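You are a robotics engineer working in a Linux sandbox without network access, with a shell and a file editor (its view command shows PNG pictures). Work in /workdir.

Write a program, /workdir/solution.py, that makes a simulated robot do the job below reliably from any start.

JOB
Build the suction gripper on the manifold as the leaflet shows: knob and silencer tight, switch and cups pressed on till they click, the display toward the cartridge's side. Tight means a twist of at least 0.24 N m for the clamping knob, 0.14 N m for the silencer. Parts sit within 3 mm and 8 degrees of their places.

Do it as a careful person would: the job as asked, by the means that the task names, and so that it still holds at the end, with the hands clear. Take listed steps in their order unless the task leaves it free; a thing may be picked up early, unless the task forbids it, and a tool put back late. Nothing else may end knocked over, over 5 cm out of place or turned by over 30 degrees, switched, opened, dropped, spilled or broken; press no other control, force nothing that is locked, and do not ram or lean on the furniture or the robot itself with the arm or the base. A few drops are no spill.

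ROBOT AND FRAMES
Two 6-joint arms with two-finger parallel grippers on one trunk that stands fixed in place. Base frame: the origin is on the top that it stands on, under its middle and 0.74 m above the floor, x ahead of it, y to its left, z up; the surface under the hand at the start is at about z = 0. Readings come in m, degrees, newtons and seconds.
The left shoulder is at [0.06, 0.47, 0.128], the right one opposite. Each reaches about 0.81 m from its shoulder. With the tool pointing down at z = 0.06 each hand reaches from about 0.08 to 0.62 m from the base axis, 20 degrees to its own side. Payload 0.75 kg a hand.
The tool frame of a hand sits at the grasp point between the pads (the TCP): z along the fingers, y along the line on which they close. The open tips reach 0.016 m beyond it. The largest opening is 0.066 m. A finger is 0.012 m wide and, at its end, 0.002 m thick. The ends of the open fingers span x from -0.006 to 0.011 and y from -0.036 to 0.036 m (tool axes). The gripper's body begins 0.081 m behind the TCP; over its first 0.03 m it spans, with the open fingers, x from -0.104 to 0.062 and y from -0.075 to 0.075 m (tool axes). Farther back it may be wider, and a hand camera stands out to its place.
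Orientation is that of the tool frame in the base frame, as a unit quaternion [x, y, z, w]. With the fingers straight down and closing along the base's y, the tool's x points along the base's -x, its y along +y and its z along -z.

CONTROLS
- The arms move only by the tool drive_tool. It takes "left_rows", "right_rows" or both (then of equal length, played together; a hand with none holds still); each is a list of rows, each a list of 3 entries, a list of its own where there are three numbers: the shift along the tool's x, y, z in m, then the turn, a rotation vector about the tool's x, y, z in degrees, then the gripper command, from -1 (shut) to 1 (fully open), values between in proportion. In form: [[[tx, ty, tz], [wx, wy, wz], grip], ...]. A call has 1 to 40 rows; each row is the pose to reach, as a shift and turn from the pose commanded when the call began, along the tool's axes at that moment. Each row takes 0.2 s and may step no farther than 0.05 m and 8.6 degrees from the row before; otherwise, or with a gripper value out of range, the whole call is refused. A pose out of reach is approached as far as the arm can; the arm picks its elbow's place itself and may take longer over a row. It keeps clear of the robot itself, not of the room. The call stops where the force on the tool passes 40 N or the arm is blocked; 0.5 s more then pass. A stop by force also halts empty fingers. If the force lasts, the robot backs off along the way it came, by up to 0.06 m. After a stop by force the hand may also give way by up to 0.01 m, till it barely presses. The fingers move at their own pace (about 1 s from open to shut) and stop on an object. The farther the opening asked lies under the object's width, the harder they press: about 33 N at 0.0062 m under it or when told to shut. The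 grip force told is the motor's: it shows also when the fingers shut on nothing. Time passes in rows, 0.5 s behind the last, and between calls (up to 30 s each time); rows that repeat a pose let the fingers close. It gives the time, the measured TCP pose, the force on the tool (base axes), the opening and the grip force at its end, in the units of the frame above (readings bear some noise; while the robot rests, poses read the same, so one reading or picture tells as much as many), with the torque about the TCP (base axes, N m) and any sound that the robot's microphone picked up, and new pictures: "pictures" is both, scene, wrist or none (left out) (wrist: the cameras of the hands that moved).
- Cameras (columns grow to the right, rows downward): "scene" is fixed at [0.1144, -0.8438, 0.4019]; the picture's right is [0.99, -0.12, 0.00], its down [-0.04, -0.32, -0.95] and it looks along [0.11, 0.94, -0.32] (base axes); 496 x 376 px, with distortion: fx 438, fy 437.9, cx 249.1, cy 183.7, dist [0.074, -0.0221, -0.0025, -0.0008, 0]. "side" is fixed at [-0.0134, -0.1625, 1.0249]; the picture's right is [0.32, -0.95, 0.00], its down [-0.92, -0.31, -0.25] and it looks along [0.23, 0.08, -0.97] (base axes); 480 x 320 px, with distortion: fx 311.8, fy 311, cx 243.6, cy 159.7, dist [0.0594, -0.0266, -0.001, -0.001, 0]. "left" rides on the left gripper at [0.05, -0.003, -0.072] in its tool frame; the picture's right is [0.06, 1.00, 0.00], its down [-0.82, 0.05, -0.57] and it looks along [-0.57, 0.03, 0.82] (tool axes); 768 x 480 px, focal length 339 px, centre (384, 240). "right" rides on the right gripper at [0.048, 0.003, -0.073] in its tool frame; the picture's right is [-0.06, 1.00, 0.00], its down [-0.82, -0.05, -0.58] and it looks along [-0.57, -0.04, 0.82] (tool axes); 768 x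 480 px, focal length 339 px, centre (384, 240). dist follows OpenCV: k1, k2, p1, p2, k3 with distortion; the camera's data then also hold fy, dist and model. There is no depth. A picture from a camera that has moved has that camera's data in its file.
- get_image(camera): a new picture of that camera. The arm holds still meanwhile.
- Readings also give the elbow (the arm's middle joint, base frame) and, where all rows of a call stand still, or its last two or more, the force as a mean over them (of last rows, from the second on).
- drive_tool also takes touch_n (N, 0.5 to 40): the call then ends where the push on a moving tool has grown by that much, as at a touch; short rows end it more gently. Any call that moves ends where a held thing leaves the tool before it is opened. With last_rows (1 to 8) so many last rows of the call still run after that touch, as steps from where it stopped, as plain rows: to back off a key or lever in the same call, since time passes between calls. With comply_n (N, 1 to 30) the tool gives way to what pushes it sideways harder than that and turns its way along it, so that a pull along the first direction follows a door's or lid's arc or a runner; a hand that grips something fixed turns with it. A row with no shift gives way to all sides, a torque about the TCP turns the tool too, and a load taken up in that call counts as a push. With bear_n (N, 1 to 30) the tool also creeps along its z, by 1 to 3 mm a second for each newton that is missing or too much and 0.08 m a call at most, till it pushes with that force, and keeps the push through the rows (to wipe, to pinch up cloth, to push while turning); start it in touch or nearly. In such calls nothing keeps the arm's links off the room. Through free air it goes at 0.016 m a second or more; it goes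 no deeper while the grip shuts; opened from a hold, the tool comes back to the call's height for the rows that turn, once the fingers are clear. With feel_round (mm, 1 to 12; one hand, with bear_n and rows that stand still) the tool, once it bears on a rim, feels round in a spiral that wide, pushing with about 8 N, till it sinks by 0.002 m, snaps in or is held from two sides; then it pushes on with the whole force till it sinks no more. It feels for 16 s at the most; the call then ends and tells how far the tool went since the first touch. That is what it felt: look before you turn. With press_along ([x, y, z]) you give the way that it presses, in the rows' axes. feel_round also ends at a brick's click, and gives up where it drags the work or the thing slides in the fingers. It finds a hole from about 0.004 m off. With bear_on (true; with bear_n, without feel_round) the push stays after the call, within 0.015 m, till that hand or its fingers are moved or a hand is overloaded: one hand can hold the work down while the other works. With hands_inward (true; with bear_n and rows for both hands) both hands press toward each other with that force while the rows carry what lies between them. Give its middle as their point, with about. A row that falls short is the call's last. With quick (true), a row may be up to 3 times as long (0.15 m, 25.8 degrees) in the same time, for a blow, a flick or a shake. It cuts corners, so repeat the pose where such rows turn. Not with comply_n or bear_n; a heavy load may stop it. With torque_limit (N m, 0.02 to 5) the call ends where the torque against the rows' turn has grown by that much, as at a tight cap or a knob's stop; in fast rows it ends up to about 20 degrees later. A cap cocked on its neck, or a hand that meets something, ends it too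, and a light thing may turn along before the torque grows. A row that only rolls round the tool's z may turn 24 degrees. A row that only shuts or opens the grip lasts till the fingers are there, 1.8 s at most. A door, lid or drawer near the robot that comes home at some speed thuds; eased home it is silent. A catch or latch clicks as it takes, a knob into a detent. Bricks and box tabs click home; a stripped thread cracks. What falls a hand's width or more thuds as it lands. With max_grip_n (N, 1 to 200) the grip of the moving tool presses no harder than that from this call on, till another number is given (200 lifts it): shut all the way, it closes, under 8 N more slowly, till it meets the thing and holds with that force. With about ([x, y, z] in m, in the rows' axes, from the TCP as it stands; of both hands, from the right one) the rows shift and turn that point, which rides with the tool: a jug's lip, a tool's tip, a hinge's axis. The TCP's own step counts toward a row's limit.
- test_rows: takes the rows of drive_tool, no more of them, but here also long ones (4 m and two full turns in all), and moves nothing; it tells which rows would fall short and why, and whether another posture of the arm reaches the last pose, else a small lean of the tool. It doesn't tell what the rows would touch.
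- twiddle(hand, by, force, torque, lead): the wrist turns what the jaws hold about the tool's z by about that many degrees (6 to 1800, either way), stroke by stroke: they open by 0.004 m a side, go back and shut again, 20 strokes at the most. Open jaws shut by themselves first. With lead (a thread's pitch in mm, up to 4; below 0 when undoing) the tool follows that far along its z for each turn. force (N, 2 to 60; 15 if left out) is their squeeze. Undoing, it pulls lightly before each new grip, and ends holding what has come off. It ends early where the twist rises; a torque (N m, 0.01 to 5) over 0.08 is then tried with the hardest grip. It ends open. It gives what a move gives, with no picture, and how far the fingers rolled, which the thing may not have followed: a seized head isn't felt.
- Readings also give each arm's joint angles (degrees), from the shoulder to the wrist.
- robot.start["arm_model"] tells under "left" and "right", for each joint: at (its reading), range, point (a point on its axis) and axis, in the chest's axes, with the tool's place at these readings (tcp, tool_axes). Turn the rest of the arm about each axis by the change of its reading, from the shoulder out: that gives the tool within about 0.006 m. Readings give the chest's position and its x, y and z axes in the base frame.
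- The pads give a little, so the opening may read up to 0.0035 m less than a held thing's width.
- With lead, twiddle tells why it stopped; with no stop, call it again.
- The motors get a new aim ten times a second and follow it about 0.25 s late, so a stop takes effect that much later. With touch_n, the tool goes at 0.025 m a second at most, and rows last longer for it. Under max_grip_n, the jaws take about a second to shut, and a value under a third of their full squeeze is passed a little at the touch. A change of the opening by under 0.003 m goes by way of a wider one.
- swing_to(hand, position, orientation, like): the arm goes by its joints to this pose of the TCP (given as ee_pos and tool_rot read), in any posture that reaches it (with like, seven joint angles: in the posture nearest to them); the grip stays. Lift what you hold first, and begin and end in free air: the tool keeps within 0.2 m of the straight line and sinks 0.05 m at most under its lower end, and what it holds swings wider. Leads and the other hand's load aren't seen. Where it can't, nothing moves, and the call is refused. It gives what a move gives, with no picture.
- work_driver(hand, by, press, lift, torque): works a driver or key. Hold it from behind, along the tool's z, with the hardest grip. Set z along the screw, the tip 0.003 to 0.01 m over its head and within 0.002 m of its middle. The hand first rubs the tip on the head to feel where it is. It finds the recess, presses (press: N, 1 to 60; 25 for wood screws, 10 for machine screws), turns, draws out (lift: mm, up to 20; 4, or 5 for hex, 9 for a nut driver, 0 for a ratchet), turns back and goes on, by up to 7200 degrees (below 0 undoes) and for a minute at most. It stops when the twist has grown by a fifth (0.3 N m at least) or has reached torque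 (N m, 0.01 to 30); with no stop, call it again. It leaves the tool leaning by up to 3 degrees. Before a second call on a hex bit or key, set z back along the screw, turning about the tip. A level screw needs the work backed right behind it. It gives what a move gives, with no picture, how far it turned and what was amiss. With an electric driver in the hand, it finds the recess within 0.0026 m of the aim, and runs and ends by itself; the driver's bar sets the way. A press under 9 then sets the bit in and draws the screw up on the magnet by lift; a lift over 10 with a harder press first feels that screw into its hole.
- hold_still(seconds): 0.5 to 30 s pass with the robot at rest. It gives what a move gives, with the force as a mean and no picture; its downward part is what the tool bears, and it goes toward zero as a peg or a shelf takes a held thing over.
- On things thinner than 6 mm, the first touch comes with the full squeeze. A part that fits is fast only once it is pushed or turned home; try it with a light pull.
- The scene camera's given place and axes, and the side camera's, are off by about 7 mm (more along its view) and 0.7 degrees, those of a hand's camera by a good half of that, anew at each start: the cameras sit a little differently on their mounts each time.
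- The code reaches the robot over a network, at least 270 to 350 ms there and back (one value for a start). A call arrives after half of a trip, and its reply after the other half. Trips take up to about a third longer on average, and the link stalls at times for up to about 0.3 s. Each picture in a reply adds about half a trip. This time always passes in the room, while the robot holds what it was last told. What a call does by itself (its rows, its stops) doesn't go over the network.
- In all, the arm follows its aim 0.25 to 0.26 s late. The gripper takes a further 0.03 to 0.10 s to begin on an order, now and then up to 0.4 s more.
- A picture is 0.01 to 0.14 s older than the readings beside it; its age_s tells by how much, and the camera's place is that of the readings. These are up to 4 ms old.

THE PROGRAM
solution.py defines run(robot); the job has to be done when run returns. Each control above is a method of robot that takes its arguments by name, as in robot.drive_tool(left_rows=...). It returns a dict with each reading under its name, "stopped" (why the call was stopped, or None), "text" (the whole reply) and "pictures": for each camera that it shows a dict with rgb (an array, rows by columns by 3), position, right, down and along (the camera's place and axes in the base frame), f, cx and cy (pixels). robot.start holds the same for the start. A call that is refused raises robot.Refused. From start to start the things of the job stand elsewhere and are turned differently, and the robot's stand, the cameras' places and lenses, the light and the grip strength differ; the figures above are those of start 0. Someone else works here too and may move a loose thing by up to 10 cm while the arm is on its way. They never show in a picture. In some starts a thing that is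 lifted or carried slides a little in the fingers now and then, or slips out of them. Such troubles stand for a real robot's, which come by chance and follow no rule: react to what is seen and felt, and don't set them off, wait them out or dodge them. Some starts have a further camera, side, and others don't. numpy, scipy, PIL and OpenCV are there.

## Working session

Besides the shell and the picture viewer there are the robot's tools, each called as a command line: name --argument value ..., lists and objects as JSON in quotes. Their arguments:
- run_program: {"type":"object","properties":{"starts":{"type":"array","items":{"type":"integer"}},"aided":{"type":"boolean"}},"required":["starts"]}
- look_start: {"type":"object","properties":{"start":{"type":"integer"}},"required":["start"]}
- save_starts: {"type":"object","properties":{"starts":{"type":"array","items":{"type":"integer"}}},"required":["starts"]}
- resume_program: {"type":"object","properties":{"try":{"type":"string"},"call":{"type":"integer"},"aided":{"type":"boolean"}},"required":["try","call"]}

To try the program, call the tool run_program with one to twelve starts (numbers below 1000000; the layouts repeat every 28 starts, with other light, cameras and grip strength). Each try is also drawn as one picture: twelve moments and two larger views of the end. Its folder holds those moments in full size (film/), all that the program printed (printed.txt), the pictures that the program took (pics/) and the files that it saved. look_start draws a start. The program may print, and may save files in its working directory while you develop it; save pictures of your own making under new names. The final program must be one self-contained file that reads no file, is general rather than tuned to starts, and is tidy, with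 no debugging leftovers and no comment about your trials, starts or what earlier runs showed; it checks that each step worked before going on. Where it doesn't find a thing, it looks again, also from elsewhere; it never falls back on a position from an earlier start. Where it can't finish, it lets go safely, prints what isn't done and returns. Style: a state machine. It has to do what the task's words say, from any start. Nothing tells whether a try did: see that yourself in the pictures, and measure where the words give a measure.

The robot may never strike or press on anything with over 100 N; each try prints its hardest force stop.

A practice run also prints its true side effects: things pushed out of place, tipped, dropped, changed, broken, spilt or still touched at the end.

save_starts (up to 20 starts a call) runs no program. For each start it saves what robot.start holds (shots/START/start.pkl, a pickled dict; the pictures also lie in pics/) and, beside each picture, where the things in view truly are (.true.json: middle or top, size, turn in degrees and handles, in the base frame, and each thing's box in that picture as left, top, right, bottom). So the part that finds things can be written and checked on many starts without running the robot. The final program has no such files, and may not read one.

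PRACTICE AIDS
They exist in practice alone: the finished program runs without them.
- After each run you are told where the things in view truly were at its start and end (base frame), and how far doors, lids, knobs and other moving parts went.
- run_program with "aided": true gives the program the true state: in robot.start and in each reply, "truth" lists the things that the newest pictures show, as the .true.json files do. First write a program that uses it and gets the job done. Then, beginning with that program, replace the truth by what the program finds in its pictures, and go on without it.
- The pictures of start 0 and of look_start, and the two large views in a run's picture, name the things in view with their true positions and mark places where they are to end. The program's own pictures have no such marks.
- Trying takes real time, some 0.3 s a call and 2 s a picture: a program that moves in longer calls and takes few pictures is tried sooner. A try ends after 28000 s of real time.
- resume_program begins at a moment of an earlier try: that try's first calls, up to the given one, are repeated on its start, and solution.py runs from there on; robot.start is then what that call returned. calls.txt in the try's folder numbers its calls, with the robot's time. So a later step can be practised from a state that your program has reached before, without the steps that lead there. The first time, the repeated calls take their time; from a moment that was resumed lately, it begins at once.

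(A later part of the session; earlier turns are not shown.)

resume_program --try "010_start36" --call 289 --aided true

```text
start 36: the program ran to its end; ended at 856 s after 168 calls; force stops 0; side effects: suction silencer is still touched; picture: runs/011_start36/film.png
truly, at the start (base frame, m): ejector cartridge middle [0.302, 0.102, 0.01], turned 129.0 degrees; cross plate middle [0.35, 0.186, 0.006], turned -1.0 degrees; spring plunger middle [0.138, 0.061, 0.025], turned -13.0 degrees; spring plunger middle [0.283, -0.108, 0.025], turned 8.0 degrees; spring plunger middle [0.167, -0.064, 0.025], turned 34.0 degrees; spring plunger middle [0.383, -0.151, 0.025], turned 30.0 degrees; clamping knob middle [0.213, 0.019, 0.014], turned -163.0 degrees; silencer middle [0.143, 0.117, 0.033], turned -32.0 degrees; vacuum switch middle [0.068, 0.102, 0.022], turned 160.0 degrees; suction cup middle [0.061, -0.146, 0.013], turned -95.0 degrees; suction cup middle [0.416, 0.053, 0.013], turned -58.0 degrees; suction cup middle [0.237, -0.049, 0.013], turned -160.0 degrees; suction cup middle [0.194, -0.265, 0.013], turned -33.0 degrees; plunger holder middle [0.29, -0.24, 0.008], turned -90.0 degrees; leaflet middle [0.579, -0.109, 0.133], turned -84.0 degrees; fittings holder middle [0.19, 0.235, 0.012], turned -90.0 degrees
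truly, at the end (base frame, m): ejector cartridge middle [0.31, 0.0, 0.039], turned 89.0 degrees; cross plate middle [0.33, 0.0, 0.064], turned -45.0 degrees; spring plunger middle [0.138, 0.061, 0.025], turned -13.0 degrees; spring plunger middle [0.283, -0.108, 0.025], turned 8.0 degrees; spring plunger middle [0.167, -0.064, 0.025], turned 34.0 degrees; spring plunger middle [0.383, -0.151, 0.025], turned 30.0 degrees; clamping knob middle [0.33, 0.0, 0.088], turned -43.0 degrees; silencer middle [0.332, -0.057, 0.093], turned -18.0 degrees; vacuum switch middle [0.068, 0.102, 0.022], turned 160.0 degrees; suction cup middle [0.061, -0.146, 0.013], turned -95.0 degrees; suction cup middle [0.122, 0.0, 0.013], turned 75.0 degrees; suction cup middle [0.126, -0.116, 0.013], turned -129.0 degrees; suction cup middle [0.194, -0.265, 0.013], turned -33.0 degrees; plunger holder middle [0.29, -0.24, 0.008], turned -90.0 degrees; leaflet middle [0.579, -0.109, 0.133], turned -84.0 degrees; fittings holder middle [0.19, 0.235, 0.012], turned -90.0 degrees
^^^^^^^^^^^^^^^^^^^^^^^^^^^^^^^^^^^^^^^^^^^^^^^^^^^^^^^^^^^^^^^^^^^^^^^^
  File "solution.py", line 1872, in go
    say('STATE', state.__name__); state = state()
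                                          ~~~~~^^
  File "solution.py", line 1641, in align
    raise Setback(f"the {move.kind.name} did not come in line with its seat")
<run_path>.Setback: the silencer did not come in line with its seat
```

```bash
cd /workdir && cat src/p0_head.py src/p1_geom.py src/p2_shapes.py src/p3_kin.py
```

```text
"""Builds the suction gripper on its manifold, in the order of the leaflet.

The hand cameras survey the table. Pictures of the manifold and of the fingers calibrate
both arms. A state machine then takes each part through: look, plan, pick, carry, mount,
check. Lengths are in mm, angles in degrees, and poses are 4 x 4 matrices.
"""
import functools
import itertools
import re

import cv2
import numpy as np
from scipy.spatial import ConvexHull
from scipy.spatial.transform import Rotation
# ---------------------------------------------------------------- geometry

X_AXIS, Y_AXIS, Z_AXIS = np.eye(3)


def shift(x=0.0, y=0.0, z=0.0):
    pose = np.eye(4)
    pose[:3, 3] = x, y, z
    return pose


def turn(x=0.0, y=0.0, z=0.0):
    """The rotation by a rotation vector."""
    pose = np.eye(4)
    pose[:3, :3] = cv2.Rodrigues(np.radians([x, y, z]))[0]
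    return pose


def from_twist(twist):
    return shift(*twist[:3]) @ turn(*twist[3:])


def to_twist(pose):
    return np.r_[pose[:3, 3], Rotation.from_matrix(pose[:3, :3]).as_rotvec(degrees=True)]


def turned_about(pose, point, rotation):
    """The pose after a rotation, given in base axes, about a point."""
    return shift(*point) @ turn(*rotation) @ shift(*-np.asarray(point)) @ pose


def inverse(pose):
    return np.linalg.inv(pose)


def apply(pose, points):
    return np.asarray(points, float) @ pose[:3, :3].T + pose[:3, 3]


def length(vectors):
    return np.linalg.norm(vectors, axis=-1)


def unit(vectors):
    return vectors / (length(vectors)[..., None] + 1e-12)


def bearing(vector):
    return np.degrees(np.arctan2(vector[..., 1], vector[..., 0]))


def heading(angle):
    angle = np.radians(angle)
    return np.stack([np.cos(angle), np.sin(angle), 0 * angle], -1)


def wrap(angle, period=360.0):
    return (angle + period / 2) % period - period / 2


def rotation_between(a, b):
    """The shortest rotation vector that takes direction a to direction b."""
    axis = np.cross(a, b)
    return unit(axis) * np.degrees(np.arctan2(length(axis), np.dot(a, b)))


def angle_between(a, b):
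    return np.degrees(np.arctan2(length(np.cross(a, b)), np.sum(a * b, -1)))


def tool_pose(point, yaw, pitch=0.0):
    """Fingers down at a point, the camera facing along yaw, the tips swung ahead by pitch."""
    return shift(*point) @ turn(z=yaw) @ turn(y=180 - pitch)
# ---------------------------------------------------------------- shapes

GREEN, BLUE, WHITE, YELLOW, DARK, GREY, WOOD, HIDDEN = range(8)


class Piece:
    """A convex piece of a shape, in one colour."""

    def __init__(self, corners, colour=GREY):
        self.corners = np.array(corners, float)
        self.colour = colour
        self.planes = np.unique(ConvexHull(self.corners).equations.round(5), axis=0)
        self.middle = (self.corners.min(0) + self.corners.max(0)) / 2

    def hides(self, eye, points, margin):
        """Which of the points the piece, grown by the margin, hides from the eye."""
        at_eye = self.planes[:, :3] @ eye + self.planes[:, 3] - margin
        rate = (points - eye) @ self.planes[:, :3].T + 1e-9
        cut = -at_eye / rate
        enters = np.where(rate < 0, cut, 0.0).max(1)
        leaves = np.where(rate > 0, cut, 1.0).min(1)
        return np.maximum(enters, 0.0) < np.minimum(leaves, 1.0)


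def box(x, y, z, colour=GREY, pose=np.eye(4)):
    return Piece(apply(pose, list(itertools.product(x, y, z))), colour)


def cone(z0, z1, r0, r1, colour=GREY, pose=np.eye(4)):
    ring = heading(np.arange(16) * 22.5)
    return Piece(apply(pose, np.r_[ring * r0 + Z_AXIS * z0, ring * r1 + Z_AXIS * z1]), colour)


def line_edges(a, b, step=3.0, sense=0):
    """Edge samples: rows of point, tangent and sense (1: brighter outside, -1: darker, 0: any)."""
    a, b = np.array(a, float), np.array(b, float)
    count = max(1, round(length(b - a) / step))
    share = (np.arange(count)[:, None] + 0.7) / (count + 0.4)
    return np.c_[a + (b - a) * share, np.tile(np.r_[unit(b - a), sense], (count, 1))]


def loop_edges(corners, step=3.0, sense=0):
    pairs = zip(corners, np.roll(corners, -1, 0))
    return np.concatenate([line_edges(a, b, step, sense) for a, b in pairs])


def rectangle_edges(x, y, z, step=3.0, sense=0):
    corners = [(x[0], y[0], z), (x[1], y[0], z), (x[1], y[1], z), (x[0], y[1], z)]
    return loop_edges(corners, step, sense)


def ring_edges(radius, z, step=2.0, sense=0):
    count = round(2 * np.pi * radius / step)
    angles = np.arange(count) * 360 / count
    return np.c_[heading(angles) * radius + Z_AXIS * z, heading(angles + 90), [sense] * count]


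def moved_edges(pose, edges):
    return np.c_[apply(pose, edges[:, :3]), edges[:, 3:6] @ pose[:3, :3].T, edges[:, 6]]


class Shape:
    """Convex pieces, the edges that show in pictures, and turned sections around z."""

    def __init__(self, pieces=(), edges=(), sections=()):
        self.sections = sections
        self.pieces = list(pieces) + [cone(*section) for section in sections]
        self.edges = np.concatenate([np.zeros((0, 7)), *edges])
        self.corners = np.concatenate([piece.corners for piece in self.pieces])
        self.middle = (self.corners.min(0) + self.corners.max(0)) / 2
        self.radius = length(self.corners - self.middle).max()
        self.colours = sorted({piece.colour for piece in self.pieces})

    def hides(self, eye, points, margin):
        return np.any([piece.hides(eye, points, margin) for piece in self.pieces], 0)

    def edges_from(self, eye):
        """The edges and the outlines of the turned sections that can be seen from the eye."""
        edges = [self.edges]
        for z0, z1, r0, r1, colour in self.sections:
            cosine = (r0 + (r1 - r0) * (eye[2] - z0) / (z1 - z0)) / (length(eye[:2]) + 1e-9)
            if abs(cosine) < 1 and colour != GREY:
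                for sign in (1, -1):
                    out = heading(bearing(eye) + sign * np.degrees(np.arccos(cosine)))
                    edges.append(line_edges(out * r0 + Z_AXIS * z0, out * r1 + Z_AXIS * z1, 2.5))
        edges = np.concatenate(edges)
        return edges[~self.hides(eye, edges[:, :3], -0.15)]


def manifold_shape():
    """Origin on the table under the stud; the cartridge's bore opens toward -x."""
    front = shift(x=-32) @ turn(z=-90) @ turn(x=90)
    pieces = [box((-32, 32), (-70, 70), (20, TOP), DARK), box((-50, 50), (-78, 78), (0, 9)),
              box((-10, 10), (-10, 10), (TOP, TOP + 7.7), pose=turn(z=45)),
              cone(TOP + 7.7, TOP + 19, 4.5, 4.5)]
    edges = [rectangle_edges((-32, 32), (-70, 70), TOP), ring_edges(4.5, TOP + 19, 3),
             moved_edges(turn(z=45), rectangle_edges((-10.15, 10.15), (-10.15, 10.15),
                                                     TOP + 7.7, sense=-1)),
             moved_edges(shift(y=PORT), ring_edges(5.65, TOP, sense=1)),
             moved_edges(shift(y=-PORT), ring_edges(6.65, TOP, sense=1))]
    for span in ((-66.3, -33.9), (33.9, 66.3)):
        edges.append(moved_edges(front, rectangle_edges(span, (TOP - 16.85, TOP - 7.05), 0, 3, -1)))
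    return Shape(pieces, edges)


def cross_shape():
    pieces, edges = [], [rectangle_edges((-11.5, 11.5), (-11.5, 11.5), 12)]
    for quarter in range(4):
        pose = turn(z=90 * quarter)
        pieces += [box((18, 79), (-10, 10), (0, 11.3), BLUE, pose),
                   box((11.5, 18), (-18, 18), (0, 11.3), BLUE, pose)]
        arm = [moved_edges(shift(x=HOLE), ring_edges(5.2, 11.2, sense=1))]
        for z in (0.1, 11.3):
            arm.append(line_edges((79, -7, z), (79, 7, z)))
            for sign in (1, -1):
                arm += [line_edges((20, 10 * sign, z), (76, 10 * sign, z), 4),
                        line_edges((18, 11 * sign, z), (18, 17 * sign, z))]
        edges.append(moved_edges(pose, np.concatenate(arm)))
    return Shape(pieces, edges)


def switch_shape():
    """The display faces -x."""
    x, y, z = (-13.8, 13.8), (-11.8, 11.8), (9, 42.8)
    edges = [rectangle_edges(x, y, level, 2.5) for level in z] + [ring_edges(5, 0.7)]
    edges += [line_edges((a, b, z[0]), (a, b, z[1]), 2.5) for a in x for b in y]
    return Shape([box(x, y, z, WHITE)], edges, [(0, z[0], 5, 5, YELLOW)])


def turned_shape(sections, rims):
    return Shape(edges=[ring_edges(*rim) for rim in rims], sections=sections)


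def finger_shape(sign):
    """A finger in the tool frame, for an opening of zero."""
    blade = [(8, 0, 16.2), (8, 1.8, 16.2), (-1.6, 0, 16), (-1.6, 1.8, 16), (19.5, 5.3, -38),
             (19, 26, -38), (-21, 5.3, -38), (-21, 24, -38)]
    root = itertools.product((-30, 26.5), (5.3, 28), (-39, -81))
    return Shape([Piece(np.array(list(corners)) * (1, sign, 1), DARK) for corners in (blade, root)])


TOP, PORT, HOLE, BORE = 58.0, 53.0, 68.0, 39.3
MANIFOLD = manifold_shape()
FINGERS = {sign: finger_shape(sign) for sign in (1, -1)}


# ---------------------------------------------------------------- parts


class Kind:
    """A kind of part. Its origin is the middle of the end that goes in first; z leads out.

    seats:  where such parts belong, in the manifold's frame
    depth:  how far a part travels from the first touch to its seat
    pinch:  the point that the fingers take between them
    sides:  from which headings the hand may take it, with the width there
    spins:  the turns about z that make no difference
    rests:  the tilts and rolls in which it can rest on the table, the usual one first
    lean:   the pitch of the hand against the part that suits best
    """

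    def __init__(self, name, shape, seats, depth, pinch, sides, rests, spins=range(0, 360, 15),
                 lean=10.0, force=0.0, torque=0.0, clicks=False):
        self.name, self.shape, self.seats, self.depth = name, shape, seats, depth
        self.force, self.torque, self.clicks = force, torque, clicks
        self.pinch = np.array(pinch, float)
        self.spins = np.array([turn(z=spin) for spin in spins])
        self.is_round = len(spins) > 4
        self.rests = [self.resting(*rest) for rest in rests]
        self.lies = np.array([turn(z=yaw) @ rest for rest in self.rests[:4]
                              for yaw in range(0, 360, 15)
                              if abs(rest[2, 2]) < 0.9 or yaw < min(180, 360 / len(spins))])
        grasps = [(yaw, pitch, inset, width) for yaw, width in sides.items()
                  for pitch in np.arange(-180, 180, 7.5) for inset in (8, 4)]
        self.grasps = np.array([tool_pose(pinch, yaw, pitch) @ shift(0 if torque else -2, 0, inset - 16)
                                for yaw, pitch, inset, _ in grasps])
        yaws, self.pitches, insets, self.widths = np.array(grasps).T
        self.grasp_costs = (8 - insets) / 8
        self.mount_costs = ((self.pitches - lean) / 25) ** 2 + (yaws != 0) * 0.5
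        if torque:
            self.mount_costs = np.where(self.pitches == 0, 0.0, np.inf)

    def resting(self, tilt, roll=0.0):
        pose = turn(y=tilt) @ turn(z=roll) @ shift(*-self.shape.middle)
        return shift(z=-apply(pose, self.shape.corners)[:, 2].min()) @ pose


HOLES = [shift(*heading(angle) * HOLE + Z_AXIS * (TOP + 12)) for angle in (45, -45, 135, -135)]
CARTRIDGE = Kind(
    "cartridge",
    turned_shape([(0, 1.6, 6.2, 8.1, YELLOW), (1.6, 50, 8.1, 8.1, YELLOW),
                  (50, 74.4, 11, 11, DARK), (74.4, 76, 11, 9.5, DARK)],
                 [(6.2, 0), (11, 50), (9.5, 76)]),
    [shift(18, 0, BORE) @ turn(y=-90)], depth=50, pinch=(0, 0, 63), sides={0: 22},
    rests=[(86.6,), (180,)], lean=-65, force=12)
CROSS = Kind(
    "cross plate", cross_shape(), [shift(z=TOP) @ turn(z=45)], depth=8, pinch=(30, 0, 7.5),
    sides={0: 20}, rests=[(0,)], spins=range(0, 360, 90), lean=15, force=6)
KNOB = Kind(
    "knob",
    turned_shape([(0, 1.7, 15.3, 15.3, GREY), (1.7, 14.2, 10, 10, DARK), (14.2, 27.3, 18, 18, DARK)],
                 [(15.3, 1.7), (18, 14.2), (18, 27.3), (5.5, 28)]),
    [shift(z=TOP + 12)], depth=7, pinch=(0, 0, 16), sides={0: 36},
    rests=[(0,), (85,), (180,)], force=5, torque=0.34)
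SILENCER = Kind(
    "silencer",
    turned_shape([(0, 8, 5.6, 5.6, DARK), (8, 16, 12, 12, DARK), (16, 63.5, 12.5, 12.5, WHITE),
                  (63.5, 66, 12.5, 10, WHITE)],
                 [(5.6, 0.5), (12, 8), (12.5, 16), (12.5, 63.5), (10, 66)]),
    [shift(0, -PORT, TOP - 8)], depth=8, pinch=(0, 0, 46), sides={0: 25},
    rests=[(0,), (90,), (180,)], force=5, torque=0.21)
SWITCH = Kind(
    "switch", switch_shape(), [shift(0, PORT, TOP - 9)], depth=9, pinch=(0, 0, 27),
    sides={0: 24, 90: 28, 180: 24, 270: 28}, spins=[0],
    rests=[(0,), (90,), (90, 90), (180,), (90, 180), (90, 270)], force=22, clicks=True)
PLUNGER = Kind(
    "plunger",
    turned_shape([(0, 10.5, 5, 5, YELLOW), (10.5, 15.6, 8.5, 8.5, YELLOW),
                  (15.6, 36.5, 7, 7, GREY), (36.5, 40, 7.2, 7.2, YELLOW),
                  (40, 47.5, 4, 4, YELLOW), (47.5, 49, 4, 2.5, YELLOW)],
                 [(5, 1), (8.5, 10.5), (8.5, 15.6), (7.2, 36.5), (7.2, 40), (4, 47.5)]),
    [hole @ shift(z=-12) for hole in HOLES], depth=11, pinch=(0, 0, 33), sides={0: 14},
    rests=[(0,), (93,)], force=8)
CUP = Kind(
    "cup",
    turned_shape([(0, 9.8, 7.9, 7.9, GREEN), (9.8, 12.8, 7.9, 14.6, GREEN),
                  (12.8, 15.3, 14.6, 14.6, GREEN), (15.3, 20, 14.6, 9, GREEN),
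                  (20, 25.3, 9, 17, GREEN)], [(7.9, 0), (14.6, 12.8), (17, 25.3)]),
    [hole @ shift(z=29) for hole in HOLES], depth=9, pinch=(0, 0, 19), sides={0: 33},
    rests=[(0,), (79,), (180,)], force=22, clicks=True)
KINDS = [CARTRIDGE, CROSS, KNOB, SILENCER, SWITCH, PLUNGER, CUP]
# ---------------------------------------------------------------- arm kinematics

MIRROR = {"left": -1.0, "right": 1.0}
UPPER_ARM, FOREARM, HAND, KINK = 305.9, 300.0, 199.7, 11.23
OPEN, CLEAR = 66.0, 190.0
JOINT_LOW = np.array([-170, -95, 24, -100, 12, -165])
JOINT_HIGH = np.array([170, 67, 165, 100, 121, 165])


class Kinematics:
    """An arm's chain, and the calibration that leads from its readings to where it truly is.

    The calibration holds six joint offsets, the give of four joints under gravity, and the
    twist of the camera on its mount.
    """

    EXPECTED = np.r_[np.zeros(6), 0.06, 0.06, 0.5, 0.35, np.zeros(6)]
    SPREAD = np.r_[1, 1, 1, 3, 3, 3, 0.04, 0.08, 0.3, 0.2, 5, 4, 6, 0.35, 0.35, 0.35]

    def __init__(self, side, shoulder):
        self.sign, self.shoulder = MIRROR[side], shoulder
        self.calibration = self.EXPECTED.copy()

    def chain(self, joints):
        """A point on each joint's axis, the axes, and the tool's pose."""
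        sign = self.sign
        waist = turn(z=sign * joints[0])
        fore = waist @ turn(y=joints[1] + joints[2])
        rolled = fore @ turn(z=sign * joints[3])
        tool = rolled @ turn(y=joints[4]) @ turn(z=sign * joints[5])
        elbow = self.shoulder + (waist @ turn(y=joints[1] + KINK))[:3, 2] * UPPER_ARM
        wrist = elbow + fore[:3, 2] * FOREARM
        tool[:3, 3] = wrist + tool[:3, 2] * HAND
        axes = [sign * Z_AXIS, waist[:3, 1], waist[:3, 1], sign * fore[:3, 2], rolled[:3, 1],
                sign * tool[:3, 2]]
        return np.array([self.shoulder] * 2 + [elbow] + [wrist] * 3), np.array(axes), tool

    def forward(self, joints):
        return self.chain(joints)[2]

    def levers(self, joints, point):
        """How far a point of the tool moves for a degree of each joint."""
        points, axes, tool = self.chain(joints)
        return np.radians(np.cross(axes, apply(tool, point) - points))

    def solve(self, poses):
        """Joint angles for one pose or a stack of them; beyond reach the arm is straight."""
        wrist = poses[..., :3, 3] - poses[..., :3, 2] * HAND - self.shoulder
        span = length(wrist)
        cosine = (span ** 2 - UPPER_ARM ** 2 - FOREARM ** 2) / (2 * UPPER_ARM * FOREARM)
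        bend = np.arccos(np.clip(cosine, -1, 1))
        upper = np.arccos(wrist[..., 2] / span) - np.arctan2(
            FOREARM * np.sin(bend), UPPER_ARM + FOREARM * np.cos(bend))
        azimuth, slope = bearing(wrist), (upper + bend)[..., None]
        along = heading(azimuth) * np.sin(slope) + Z_AXIS * np.cos(slope)
        across = heading(azimuth + 90)
        local = np.stack([np.cross(across, along), across, along], -2) @ poses[..., :3, :3]
        return np.stack([
            self.sign * azimuth, np.degrees(upper) - KINK, np.degrees(bend) + KINK,
            self.sign * bearing(local[..., 2]),
            np.degrees(np.arccos(np.clip(local[..., 2, 2], -1, 1))),
            self.sign * np.degrees(np.arctan2(local[..., 2, 1], -local[..., 2, 0]))], -1)

    def gravity(self, joints):
        """The torque of the links' weight about each joint, in N m."""
        points, axes, tool = self.chain(joints)
        shoulder, elbow, wrist = points[1:4]
        links = [(0.79, 0.32 * shoulder + 0.68 * elbow, 2), (0.73, 0.37 * elbow + 0.63 * wrist, 3),
                 (0.72, wrist + tool[:3, 2] * 100 - tool[:3, 0] * 7, 6)]
        torque = np.zeros(6)
        for mass, centre, count in links:
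            lever = (centre - points[:count]) * mass * 0.00981
            torque[:count] += lever[:, 0] * axes[:count, 1] - lever[:, 1] * axes[:count, 0]
        return torque

    def error(self, joints):
        """By how much the true joint angles exceed their readings."""
        return self.calibration[:6] + np.r_[0, self.calibration[6:10], 0] * self.gravity(joints)

    def correction(self, joints):
        """What takes a pose read on the hand to the true one."""
        return self.forward(joints + self.error(joints)) @ inverse(self.forward(joints))

    def readings_for(self, pose):
        joints = self.solve(pose)
        return joints - self.error(joints - self.calibration[:6])

    def margin(self, poses):
        """How far the joint nearest to its limit is from it; below zero, out of reach."""
        joints = self.solve(poses) - self.calibration[:6] * (1, 1, 0, 1, 1, 1)
        wrist = poses[..., :2, 3] - poses[..., :2, 2] * HAND - self.shoulder[:2]
        return np.minimum(np.minimum(joints - JOINT_LOW, JOINT_HIGH - joints).min(-1),
                          (length(wrist) - 130) / 4)

    def within_reach(self, pose):
        """The pose, its tool leaned outward about the TCP as little as the arm needs."""
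        axis = -heading(bearing(pose[:3, 3] - self.shoulder) + 90)
        leans = Rotation.from_rotvec(np.arange(0, 70, 0.25)[:, None] * axis, degrees=True)
        poses = np.tile(pose, (len(leans), 1, 1))
        poses[:, :3, :3] = leans.as_matrix() @ pose[:3, :3]
        joints = self.solve(poses)
        return poses[np.argmax((joints[:, 2] >= JOINT_LOW[2])
                               & (joints[:, 4] - self.calibration[4] <= JOINT_HIGH[4]))]

    def sweep(self, start, end, arc):
        """Poses from start to end, straight or (arc 1) round the shoulder, the roll in range."""
        ends = np.array([start, end])
        offsets = ends[:, :3, 3] - self.shoulder
        azimuths, radii = bearing(offsets), length(offsets[:, :2])
        rolls = self.solve(ends)[:, 5]
        directions = np.array([turn(z=-a)[:3, :3] @ e[:3, 2] for a, e in zip(azimuths, ends)])
        count = int(max(length(offsets[1] - offsets[0]) / 20, abs(rolls[1] - rolls[0]) / 10,
                        angle_between(*directions) / 5)) + 1
        poses = []
        for share in np.arange(1, count) / count:
            mix = np.array([1 - share, share])
            offset = mix @ offsets
            offset[:2] += arc * (heading(mix @ azimuths)[:2] * (mix @ radii) - offset[:2])
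            pose = (shift(*(self.shoulder + offset)) @ turn(z=bearing(offset))
                    @ turn(*rotation_between(-Z_AXIS, mix @ directions)) @ turn(y=180))
            pose = self.within_reach(pose)
            poses.append(pose @ turn(z=self.sign * (mix @ rolls - self.solve(pose)[5])))
        return poses + [end]
```

```bash
cd /workdir && cat src/p5_arm.py dev/harness.py dev/build.py dev/ed.py
```

```text
# ---------------------------------------------------------------- arm motion


class Setback(Exception):
    """A step did not work out."""


class Arm:
    """Drives one arm. The true pose comes from the readings; commands allow for soft joints.

    A joint sags under its load and sticks within a band of friction. For each joint, pull
    tells where in that band its command lies, from -1 to 1.
    """

    SOFTNESS = np.array([0.14, 0.155, 0.12, 0.6, 0.55, 0.6])

    def __init__(self, robot, side):
        self.robot, self.side = robot, side
        shoulder = np.add(robot.start["arm_model"][side]["point"][1], robot.start["chest position"])
        self.kinematics = Kinematics(side, np.round(shoulder * 1000))
        self.mount, self.wood, self.heard = None, None, ""
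        self.read(robot.start)
        self.gap = self.opening
        self.guess_command()

    def read(self, reply):
        side = self.side
        self.time = reply["time"]
        self.heard += reply["text"]
        self.read_pose = shift(*np.array(reply[side + "_ee_pos"]) * 1000)
        self.read_pose[:3, :3] = Rotation.from_quat(reply[side + "_tool_rot"]).as_matrix()
        self.opening = reply[side + "_opening"] * 1000
        self.force = np.array(reply[side + "_wrist_force"])
        self.torque = np.array(reply[side + "_wrist_torque"]) @ self.read_pose[:3, :3]  #dbg
        joints = np.delete(reply[side + "_joint angles"], 2)
        rows = self.kinematics.levers(joints, np.zeros(3))
        miss = self.read_pose[:3, 3] - self.kinematics.forward(joints)[:3, 3]
        self.joints = joints + np.linalg.solve(rows @ rows.T + 10 * np.eye(6), rows @ miss)
        self.pose = self.kinematics.correction(self.joints) @ self.read_pose

    def friction(self, joints):
        """Each joint's sag, and half the width of its band of friction."""
        load = self.kinematics.gravity(joints)
        return self.SOFTNESS * load, np.array([0.15, 0.15, 0.1, 0.17, 0.24, 0.2]) + 0.092 * abs(load)

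    def drive(self, commands, **options):
        """Sends commands, given as joint angles, as the rows of one call."""
        rows, back = [], inverse(self.kinematics.forward(self.command))
        for command in commands:
            twist = to_twist(back @ self.kinematics.forward(command))
            rows.append([(twist[:3] / 1000).tolist(), twist[3:].tolist(),
                         float(np.clip(2 * self.gap / OPEN - 1, -1, 1))])
        reply = self.robot.drive_tool(**{self.side + "_rows": rows}, **options)
        self.read(reply)
        for command in commands:
            band = self.friction(command)[1]
            self.pull = np.clip(self.pull + wrap(command - self.command) / band, -1, 1)
            self.command = command
        note('drive', side=self.side, command=self.command, known=self.command_known, pose=self.pose, joints=self.joints, pull=self.pull)  #dbg
        if reply["stopped"] or "out of reach" in reply["text"]:
            self.guess_command()
            raise Setback(f"the {self.side} arm stopped short")
        return reply

    def guess_command(self):
        """After the robot has changed its aim by itself, takes it to be where the tool is."""
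        self.command = self.kinematics.solve(self.read_pose) - self.friction(self.joints)[0]
        self.pull, self.command_known = np.zeros(6), False

    def set_command(self):
        """In free air, gives the arm an absolute aim, from which later rows count."""
        command = self.commands_for([self.kinematics.within_reach(self.pose)])[0]
        pose = self.kinematics.forward(command)
        self.read(self.robot.swing_to(
            hand=self.side, position=(pose[:3, 3] / 1000).tolist(),
            orientation=Rotation.from_matrix(pose[:3, :3]).as_quat().tolist(),
            like=np.insert(self.joints, 2, 0).tolist()))
        self.command, self.command_known = command, True

    def commands_for(self, poses):
        """The commands that make the tool truly pass through the given poses."""
        last, pull, commands = self.joints, self.pull, []
        for pose in poses:
            joints = self.kinematics.readings_for(pose)
            sag, band = self.friction(joints)
            pull = np.clip(pull + (joints - last) / 0.08, -1, 1)
            commands.append(joints - sag + pull * band)
            last = joints
        return commands

    def follow(self, poses, pace=40.0):
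        """Moves the tool through true poses, by at most pace mm a row, easing in and out."""
        keys = [self.kinematics.forward(key) for key in [self.command, *self.commands_for(poses)]]
        steps = [to_twist(inverse(a) @ b) for a, b in zip(keys, keys[1:])]
        spans = [max(length(step[:3]) / pace, length(step[3:]) / 8, 1e-6) for step in steps]
        marks = np.r_[0, np.cumsum(spans)]
        speeds = np.r_[0.5, np.ones(int(marks[-1])), 0.4, 0.1]
        rows = []
        for mark in np.cumsum(speeds) / speeds.sum() * marks[-1]:
            index = min(np.searchsorted(marks, mark) - 1, len(steps) - 1)
            share = (mark - marks[index]) / spans[index]
            rows.append(self.kinematics.solve(keys[index] @ from_twist(steps[index] * share)))
        for first in range(0, len(rows), 21):
            self.drive(rows[first:first + 21])

    def line(self, start, end):
        """Poses along a straight line, with the tool set as at its end wherever the arm can."""
        count = int(length(end[:3, 3] - start) / 15) + 1
        offsets = np.linspace(start - end[:3, 3], 0, count + 1)[1:]
        return [self.kinematics.within_reach(shift(*offset) @ end) for offset in offsets]

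    def glide(self, pose, pace=15.0):
        self.follow(self.line(self.pose[:3, 3], pose), pace)

    def travel(self, pose):
        """Goes up, across at a height that clears everything, and down to the pose."""
        def raised(low):
            return shift(z=max(0, CLEAR - low[2, 3])) @ low

        way = self.line(self.pose[:3, 3], raised(self.pose))
        if not self.command_known:
            self.follow(way, 25)
            self.set_command()
            way = [self.kinematics.within_reach(self.pose)]
        way += self.kinematics.sweep(way[-1], self.kinematics.within_reach(raised(pose)), 1)
        self.follow(way + self.line(way[-1][:3, 3], pose))

    def step_for(self, move, point, least=0.0):
        """The change of the three big joints' commands that moves a point of the tool."""
        levers = self.kinematics.levers(self.joints, point)[:3]
        step = np.linalg.solve(levers.T, move)
        step = np.r_[np.where(abs(step) * length(levers) > least, step, 0), 0, 0, 0]
        slack = (np.sign(step) - self.pull) * self.friction(self.joints)[1] * (step != 0)
        return step, slack

    def steer(self, point, target, tolerance, tries=9):
        """Brings a point of the tool to a target, within a tolerance along each base axis.

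        It notes by how much each joint's command has to lead for it to move either way. That
        lead is capped, so a hand that has met something does not go on to press hard.
        """
        sag, band = self.friction(self.joints)
        most = 1.7 * band + 0.15
        leads = self.command - self.joints + (np.array([[-1], [1]]) - self.pull) * band * 0.62
        for _ in range(tries):
            miss = target - apply(self.pose, point)
            say('  steer', miss, self.pull[:3])  #dbg
            if length(miss / tolerance) < 1:
                break
            levers = self.kinematics.levers(self.joints, point)[:3] / tolerance
            for chosen in ([0], [2], [1], [0, 2], [0, 1], [1, 2], [0, 1, 2]):
                step = np.linalg.lstsq(levers[chosen].T, miss / tolerance)[0]
                if length(miss / tolerance - step @ levers[chosen]) < 0.65:
                    break
            before, command, ways = self.joints, self.command.copy(), np.sign(step)
            used = (step > 0).astype(int), chosen
            command[chosen] = before[chosen] + leads[used] + step * min(0.85, 8 / length(miss))
            self.ramp(command - self.command, 3)
            stuck = (self.joints - before)[chosen] * ways < 0.04
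            self.pull[chosen] = np.where(stuck, self.pull[chosen], ways)
            leads[used] = (self.command - self.joints)[chosen] + stuck * ways * band[chosen] * 0.12
            leads = np.clip(leads, -sag - most, -sag + most)
        return target - apply(self.pose, point)

    def relax(self, force=np.zeros(3)):
        """Aims the joints at the middle of their friction, so a shaken hand stays in its place."""
        command = self.joints - self.friction(self.joints)[0] + self.strain_for(force, np.zeros(3))
        self.ramp(command - self.command, 2)
        self.pull = np.zeros(6)

    def strain_for(self, force, point):
        """The change of the commands that makes a point of the tool push with a force."""
        torque = np.degrees(self.kinematics.levers(self.joints, point) @ force) / 1000
        return torque * (self.SOFTNESS + np.r_[0, self.kinematics.calibration[6:10], 0])

    def ramp(self, change, rows):
        self.drive([self.command + change * share for share in np.linspace(0, 1, rows + 1)[1:]])

    def roll(self, to, step, **options):
        """Rolls the wrist to an angle, clockwise counted; tells whether a twist stopped it."""
        angle = np.clip(to - self.kinematics.sign * self.command[5], -39 * step, 39 * step)
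        rows = [[[0, 0, 0], [0, 0, float(part)], float(2 * self.gap / OPEN - 1)]
                for part in np.linspace(0, angle, int(abs(angle) / step) + 2)[1:]]
        reply = self.robot.drive_tool(**{self.side + "_rows": rows}, **options)
        self.read(reply)
        self.command = np.r_[self.command[:5], self.command[5] + self.kinematics.sign * angle]
        if reply["stopped"]:
            self.guess_command()
        say('  roll', to, self.kinematics.sign * self.joints[5], reply["stopped"], self.pose[:3, 3], 'T', self.torque, 'F', self.force, self.opening)  #dbg
        return bool(reply["stopped"])

    def grip(self, gap, **options):
        self.gap = gap
        self.drive([self.command] * 2, **options)

    def look(self):
        return View(self, self.drive([self.command], pictures="wrist")["pictures"][self.side])
import pickle as _pk, time as _time, traceback as _tb
np.set_printoptions(precision=2, suppress=True, linewidth=220)
_S = {'log': None, 'notes': None, 'txt': None, 't': 0, 't0': _time.time()}
class _Log:
    def __init__(s, robot):
        s._r = robot; s.start = robot.start; s.Refused = robot.Refused; s._f = open('log.pkl', 'wb'); s._n = -1; s.truth = robot.start.get('truth')
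        s._put('start', {}, robot.start)
    def _put(s, name, kw, r):
        q = dict(r); s._n += 1; _S['t'] = r.get('time', _S['t']); s.truth = r.get('truth') or s.truth
        q['pictures'] = {c: {**{k: v for k, v in p.items() if k != 'rgb'}, 'png': cv2.imencode('.png', p['rgb'])[1]} for c, p in (r.get('pictures') or {}).items()}
        _pk.dump((s._n, name, kw, q), s._f); s._f.flush()
        ex = [l for l in r['text'].split('\n') if not re.match(r'(time|left_|right_|chest|left joints|right joints|taken|every row|stops so far)', l)]
        if ex: say('   >>', name, ' | '.join(ex)[:330])
    def __getattr__(s, name):
        fn = getattr(s._r, name)
        def call(**kw):
            try: r = fn(**kw)
            except s.Refused as e: say('REFUSED', name, e); raise
            s._put(name, kw, r); return r
        return call
def say(*a):
    if _S['txt']: print('[%d %.0fs]' % (_S['log']._n if _S['log'] else 0, _S['t']), *[round(float(x), 2) if isinstance(x, (float, np.floating)) else x for x in a], file=_S['txt'], flush=True)
def note(kind, **kw):
    if _S['notes']: _pk.dump((_S['log']._n, kind, kw), _S['notes']); _S['notes'].flush()
def true_things(word): return [t for t in (_S['log'].truth or []) if word in t['name'] and 'holder' not in t['name']] if _S['log'] else []
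def _wrap(fn):
    def run(robot):
        _S['txt'] = open('dbg.txt', 'w'); _S['notes'] = open('notes.pkl', 'wb'); _S['log'] = _Log(robot); _S['t0'] = _time.time()
        try: fn(_S['log'])
        except Exception: say(_tb.format_exc()); print(_tb.format_exc()[-400:])
        say('real', _time.time() - _S['t0'], 'cpu', _time.process_time())
    return run
import io as _io, zlib as _zl
class _P(_pk.Pickler):
    def persistent_id(s, o):
        if isinstance(o, Kind): return ('k', KINDS.index(o))
        if isinstance(o, (_Log, View)): return ('robot', 0)
        if isinstance(o, type) and o in (Job, Arm, Kinematics, Scene, Planner, Calibration, Thing, Move, Shape, Piece): return ('g', o.__name__)
class _U(_pk.Unpickler):
    def persistent_load(s, p): return KINDS[p[1]] if p[0] == 'k' else globals()[p[1]] if p[0] == 'g' else _S['log']
def checkpoint(job, state):
    say('STATE', state.__name__, job.move and job.move.kind.name)
    b = _io.BytesIO(); _P(b).dump(job); note('state', name=state.__name__, job=_zl.compress(b.getvalue(), 1))
def thaw(blob): return _U(_io.BytesIO(_zl.decompress(blob))).load()
def _offset(scene):
    m = np.round((scene.manifold[:2, 3] - (30, 0)) / 50) * 50 + (30, 0)
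    return shift(*m) @ inverse(scene.manifold)
def TRUE_COMPARE(scene):
    say('THINGS', ' '.join('%s(%.0f,%.0f,%.0f|%.0f)' % (t.kind.name[:3], *apply(_offset(scene), t.middle), angle_between(t.pose[:3, 2], Z_AXIS)) for t in scene.loose()), 'missing', [k.name for k in scene.missing()])
def TRUE_REPORT(scene, thing):
    T = true_things(thing.kind.name)
    if not T: return
    pose = _offset(scene) @ (scene.seat(thing.kind, thing.seat) if thing.seat is not None else thing.pose); mid = apply(pose, thing.kind.shape.middle)
    t = min(T, key=lambda t: length(np.array(t['centre']) * 1000 - mid))
    say('TRUTH' if thing.seat is not None else '  truth', thing.kind.name, (np.array(t['centre']) * 1000 - mid).round(1), 'yaw', t['yaw'], 'tilt', t.get('tilt', 0), 'mine', angle_between(pose[:3, 2], Z_AXIS))
import sys,glob,re
def source(final=False,extra=None):
    parts=[open(f).read().strip('\n') for f in sorted(glob.glob('/workdir/src/p*.py'))]
    s='\n\n\n'.join(parts)+'\n'
    if final: return ''.join(l for l in s.splitlines(True) if not l.rstrip().endswith('#dbg'))
    s+='\n\n'+open('/workdir/dev/harness.py').read()
    if extra: s+='\n\n'+open(extra).read()
    return s+'\n\nif "run" in globals(): run = _wrap(run)\n'
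if __name__=='__main__':
    a=sys.argv[1] if len(sys.argv)>1 else None
    if a=='resume':   # build.py resume RUN CALL [exp.py]
        import pickle,base64
        f=open(sorted(glob.glob(f'/workdir/runs/{sys.argv[2]}'))[-1]+'/notes.pkl','rb'); N=[]
        while True:
            try: N.append(pickle.load(f))
            except Exception: break
        st=[kw for n,k,kw in N if k=='state' and n==int(sys.argv[3])][0]
        body=open(sys.argv[4]).read() if len(sys.argv)>4 else f"def go(job): job.run(job.{st['name']})"
        open('/tmp/resume.py','w').write(f"import base64\n{body}\ndef run(robot):\n    go(thaw(base64.b64decode({base64.b64encode(st['job'])!r})))\n"); a='/tmp/resume.py'; print(st['name'])
    s=source(a=='final',None if a=='final' else a); compile(s,'solution.py','exec'); open('/workdir/solution.py','w').write(s); open('/workdir/dev/sol.py','w').write(source()); print(len(s.splitlines()),'lines')
def sub(f,a,b,n=1):
    f='/workdir/src/'+f if '/' not in f else f
    s=open(f).read(); assert a in s,(f,a); open(f,'w').write(s.replace(a,b) if n==0 else s.replace(a,b,n))
def between(f,a,b,new):
    "replace from the start of a up to the start of b (None: end of file)"
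    f='/workdir/src/'+f if '/' not in f else f
    s=open(f).read(); i=s.index(a); j=len(s) if b is None else s.index(b,i+1); open(f,'w').write(s[:i]+new+s[j:])
```

```bash
cd /workdir && grep -v "steer" runs/011_start36/dbg.txt | grep -v "roll" | cut -c1-200 | sed -e "s/'name': 'clamping knob', //" | head -120
```

```text
[0 619s] STATE screw
[1 620s] relaxed [334.22   3.73  98.33] [5.  8.5 5.7]
[2 625s] total 134.5
[3 626s] opened [334.74   1.48  97.53] [2.8 5.2 0.6]
[5 631s] true [{'centre': [0.33, 0.0, 0.089], 'size': [0.036, 0.036, 0.028], 'yaw': 48.0, 'tilt': 0, 'foot_top_z': [0.075, 0.103]}]
[7 634s] closed [333.68   1.86  95.91] [-5.  -8.7  0.4]
[8 635s] relaxed [333.68   1.86  95.72] [4.4 7.5 4.1]
[9 644s] total 413.8
[10 645s] opened [333.45   0.36  92.46] [ 0.  -0.5 -1.1]
[12 650s] true [{'centre': [0.33, 0.0, 0.088], 'size': [0.036, 0.036, 0.028], 'yaw': 127.0, 'tilt': 0, 'foot_top_z': [0.074, 0.102]}]
[17 657s] closed [333.07   1.65  94.01] [ 0.5  2.3 -0.1]
[18 658s] relaxed [333.07   1.55  93.93] [5.3 8.7 5. ]
[19 660s]    >> drive_tool stopped in row 4 (right hand): the torque grew by the amount asked; the commanded pose is now the measured one
[19 660s] total 446.5
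[22 664s] true [{'centre': [0.33, 0.0, 0.088], 'size': [0.036, 0.036, 0.028], 'yaw': 95.0, 'tilt': 0, 'foot_top_z': [0.074, 0.102]}]
[26 669s] CURVE -101.8 -101.9 0.01 96.0 0.09
[28 671s] CURVE -102.8 -103.0 0.01 97.0 0.09
[30 674s] CURVE -103.8 -104.0 -0.0 98.0 0.09
[32 676s] CURVE -104.8 -105.0 0.09 100.0 0.09
[34 678s] CURVE -105.8 -105.7 0.05 100.0 0.09
[36 680s] CURVE -110.8 -110.9 0.04 105.0 0.09
[38 683s] CURVE -115.8 -116.1 0.02 111.0 0.09
[40 685s] CURVE -120.8 -120.9 0.02 115.0 0.09
[42 688s] CURVE -125.8 -126.0 0.04 120.0 0.09
[44 690s] CURVE -130.8 -131.0 0.06 125.0 0.09
[46 692s] CURVE -135.8 -136.0 0.01 130.0 0.09
[48 694s] CURVE -132.8 -133.8 -0.04 128.0 0.09
[50 697s] CURVE -129.8 -130.7 -0.04 125.0 0.09
[52 699s] CURVE -126.8 -127.7 -0.05 122.0 0.09
[54 702s] CURVE -123.8 -124.9 -0.06 120.0 0.09
[56 704s] CURVE -120.8 -121.9 -0.03 117.0 0.09
[58 706s] CURVE -117.8 -118.9 -0.04 114.0 0.09
[60 708s] CURVE -114.8 -115.8 -0.08 111.0 0.09
[62 711s] CURVE -111.8 -112.8 -0.04 108.0 0.09
[64 713s] CURVE -108.8 -109.9 -0.04 105.0 0.09
[66 715s] CURVE -105.8 -107.0 -0.05 102.0 0.09
[68 718s] CURVE -102.8 -103.7 -0.09 99.0 0.09
[70 720s] CURVE -99.8 -100.7 -0.08 96.0 0.09
[72 722s] CURVE -96.8 -97.6 -0.01 93.0 0.09
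[74 724s] CURVE -93.8 -94.6 -0.04 90.0 0.09
[76 727s] CURVE -90.8 -91.9 -0.01 87.0 0.09
[78 729s] CURVE -87.8 -88.9 -0.02 84.0 0.09
[80 731s] CURVE -84.8 -85.9 -0.06 81.0 0.09
[82 734s] CURVE -81.8 -82.9 -0.05 78.0 0.09
[84 736s] CURVE -78.8 -80.0 -0.03 76.0 0.09
[86 738s] CURVE -75.8 -77.0 -0.07 73.0 0.09
[88 741s] CURVE -72.8 -73.7 -0.05 69.0 0.09
[90 743s] CURVE -69.8 -70.9 -0.05 67.0 0.09
[92 745s] CURVE -66.8 -68.0 -0.05 64.0 0.09
[94 748s] CURVE -63.8 -65.0 -0.04 61.0 0.09
[96 750s] CURVE -60.8 -61.7 -0.03 58.0 0.09
[98 752s] CURVE -57.8 -59.1 -0.04 55.0 0.09
[100 755s] CURVE -54.8 -55.8 0.02 52.0 0.09
[102 757s] CURVE -51.8 -53.0 -0.09 49.0 0.09
[104 759s] CURVE -48.8 -50.0 -0.0 46.0 0.09
[106 762s] CURVE -45.8 -47.1 -0.03 43.0 0.09
[108 764s] CURVE -42.8 -43.8 -0.06 40.0 0.09
[110 766s] CURVE -39.8 -40.9 -0.04 37.0 0.09
[112 768s] CURVE -29.8 -30.7 -0.05 27.0 0.09
[114 771s] CURVE -19.8 -20.9 -0.07 17.0 0.09
[116 773s] CURVE -9.8 -10.7 -0.06 7.0 0.09
[118 775s] CURVE 0.2 -1.0 -0.06 -3.0 0.09
[120 778s] CURVE 10.2 8.9 -0.05 -13.0 0.09
[122 780s] CURVE 20.2 19.1 -0.07 -23.0 0.09
[124 782s] CURVE 30.2 29.2 -0.06 -33.0 0.09
[126 784s] CURVE 40.2 39.2 -0.05 -43.0 0.09
[126 784s] STATE release
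[127 786s] let go [ -0.52  -0.49  -3.17  -2.29   0.06 -44.84] F [ 0.1  0.9 -0.5] open 49.6
[128 788s] STATE check
[130 791s] in seat knob 0.66 118 [ 0.29  0.23  1.16  0.04 -0.22 -0.  ] 0.54
[130 791s] TRUTH knob [ 0.  -0.   4.3] yaw -43.0 tilt 0 mine 0.0
[130 791s] STATE choose
[130 791s] PLAN silencer left seat 0 cost 5.52 [ 0.   48.    0.    5.52] from [146.16 117.98  34.2 ] to [333.18 -51.78  50.  ]
[130 791s] STATE reach
[135 803s] sight silencer 0.93 0.89 141 [ 1.14 -1.14  0.  ] [-0.81  0.47 -0.31 -0.2   0.11  0.  ]
[137 806s] sight silencer 0.99 0.93 143 [0. 0. 0.] [ 0.06  0.15  0.24 -0.04  0.02  0.  ]
[137 806s] STATE grasp
[139 810s] sight silencer 0.91 0.88 143 [0. 0. 0.] [ 0.29 -0.26 -0.3  -0.04 -0.01  0.  ]
[145 819s] gripped 23.5 25.0
[146 820s] held 0.55 125 [ 1.75 -0.05  0.68  0.34 -0.58  0.02] slid 0.71 0.89 [ 1.99 -0.17  0.82  0.71  0.14  0.02] open 23.5
[146 820s]   truth silencer [-1.2  0.2 -1. ] yaw -32.0 tilt 1 mine 0.98
[146 820s] STATE carry
[148 826s] STATE align
[149 827s] held 0.86 126 [-0.05  0.01  0.07 -0.05  0.05  0.  ] slid 0.36 0.26 [ 1.64  0.51  0.37  0.22 14.47 -0.13] open 23.5
[149 827s]   truth silencer [-1.5 -0.1 -0.7] yaw -16.0 tilt 7 mine 7.41
[149 827s] base 0.9 39 [ 0.84 -0.14 -0.22  0.08 -0.17 -0.26]
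[159 842s] held 0.84 127 [ 0.04 -0.01 -0.08 -0.04  0.04  0.  ] slid 0.39 0.45 [-5.99 -0.21  7.35 -0.27  9.    0.1 ] open 23.5
[159 842s]   truth silencer [-1.1 -0.3 -0.9] yaw -17.0 tilt 5 mine 4.83
[159 842s] base 1.0 17 [ 0.8   0.21  0.11  0.   -0.01  0.15]
[168 856s] aligned [ 4.44 -0.69  9.86 -0.02 -4.94 -0.32] F [ 0.6 -2.2 -0.7] open 23.5
[168 856s] Traceback (most recent call last):
  File "solution.py", line 1817, in run
    try: fn(_S['log'])
         ~~^^^^^^^^^^^
  File "solution.py", line 1875, in run
    go(thaw(base64.b64decode(b'eAHs3QVYVUvb+H8wwBZMbCxspAWDWYqt2N2IKBigiF1Yx8LGPAZ2d+dsuxtbRFARUcDu+K29NxsORzn4nHPe9//8r/frdcmCvVfM+sx9z8yatTYEppvTdICR7l+QcY/goLT1/boG/xbctMzo4BHBpYPS+/t19QsI9k7fwEh9M
    ~~^^^^^^^^^^^^^^^^^^^^^^^^^^^^^^^^^^^^^^^^^^^^^^^^^^^^^^^^^^^^^^^^^^^^^^^^^^^^^^^^^^^^^^^^^^^^^^^^^^^^^^^^^^^^^^^^^^^^^^^^^^^^^^^^^^^^^^^^^^^^^^^^^^^^^^^^^^^^^^^^^^^^^^^^^^^^^^^^^^^^^^^^^^^^^^^^^^
  File "solution.py", line 1872, in go
    say('STATE', state.__name__); state = state()
                                          ~~~~~^^
  File "solution.py", line 1641, in align
    raise Setback(f"the {move.kind.name} did not come in line with its seat")
<run_path>.Setback: the silencer did not come in line with its seat

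[168 856s] real 261.04 cpu 5.4
```

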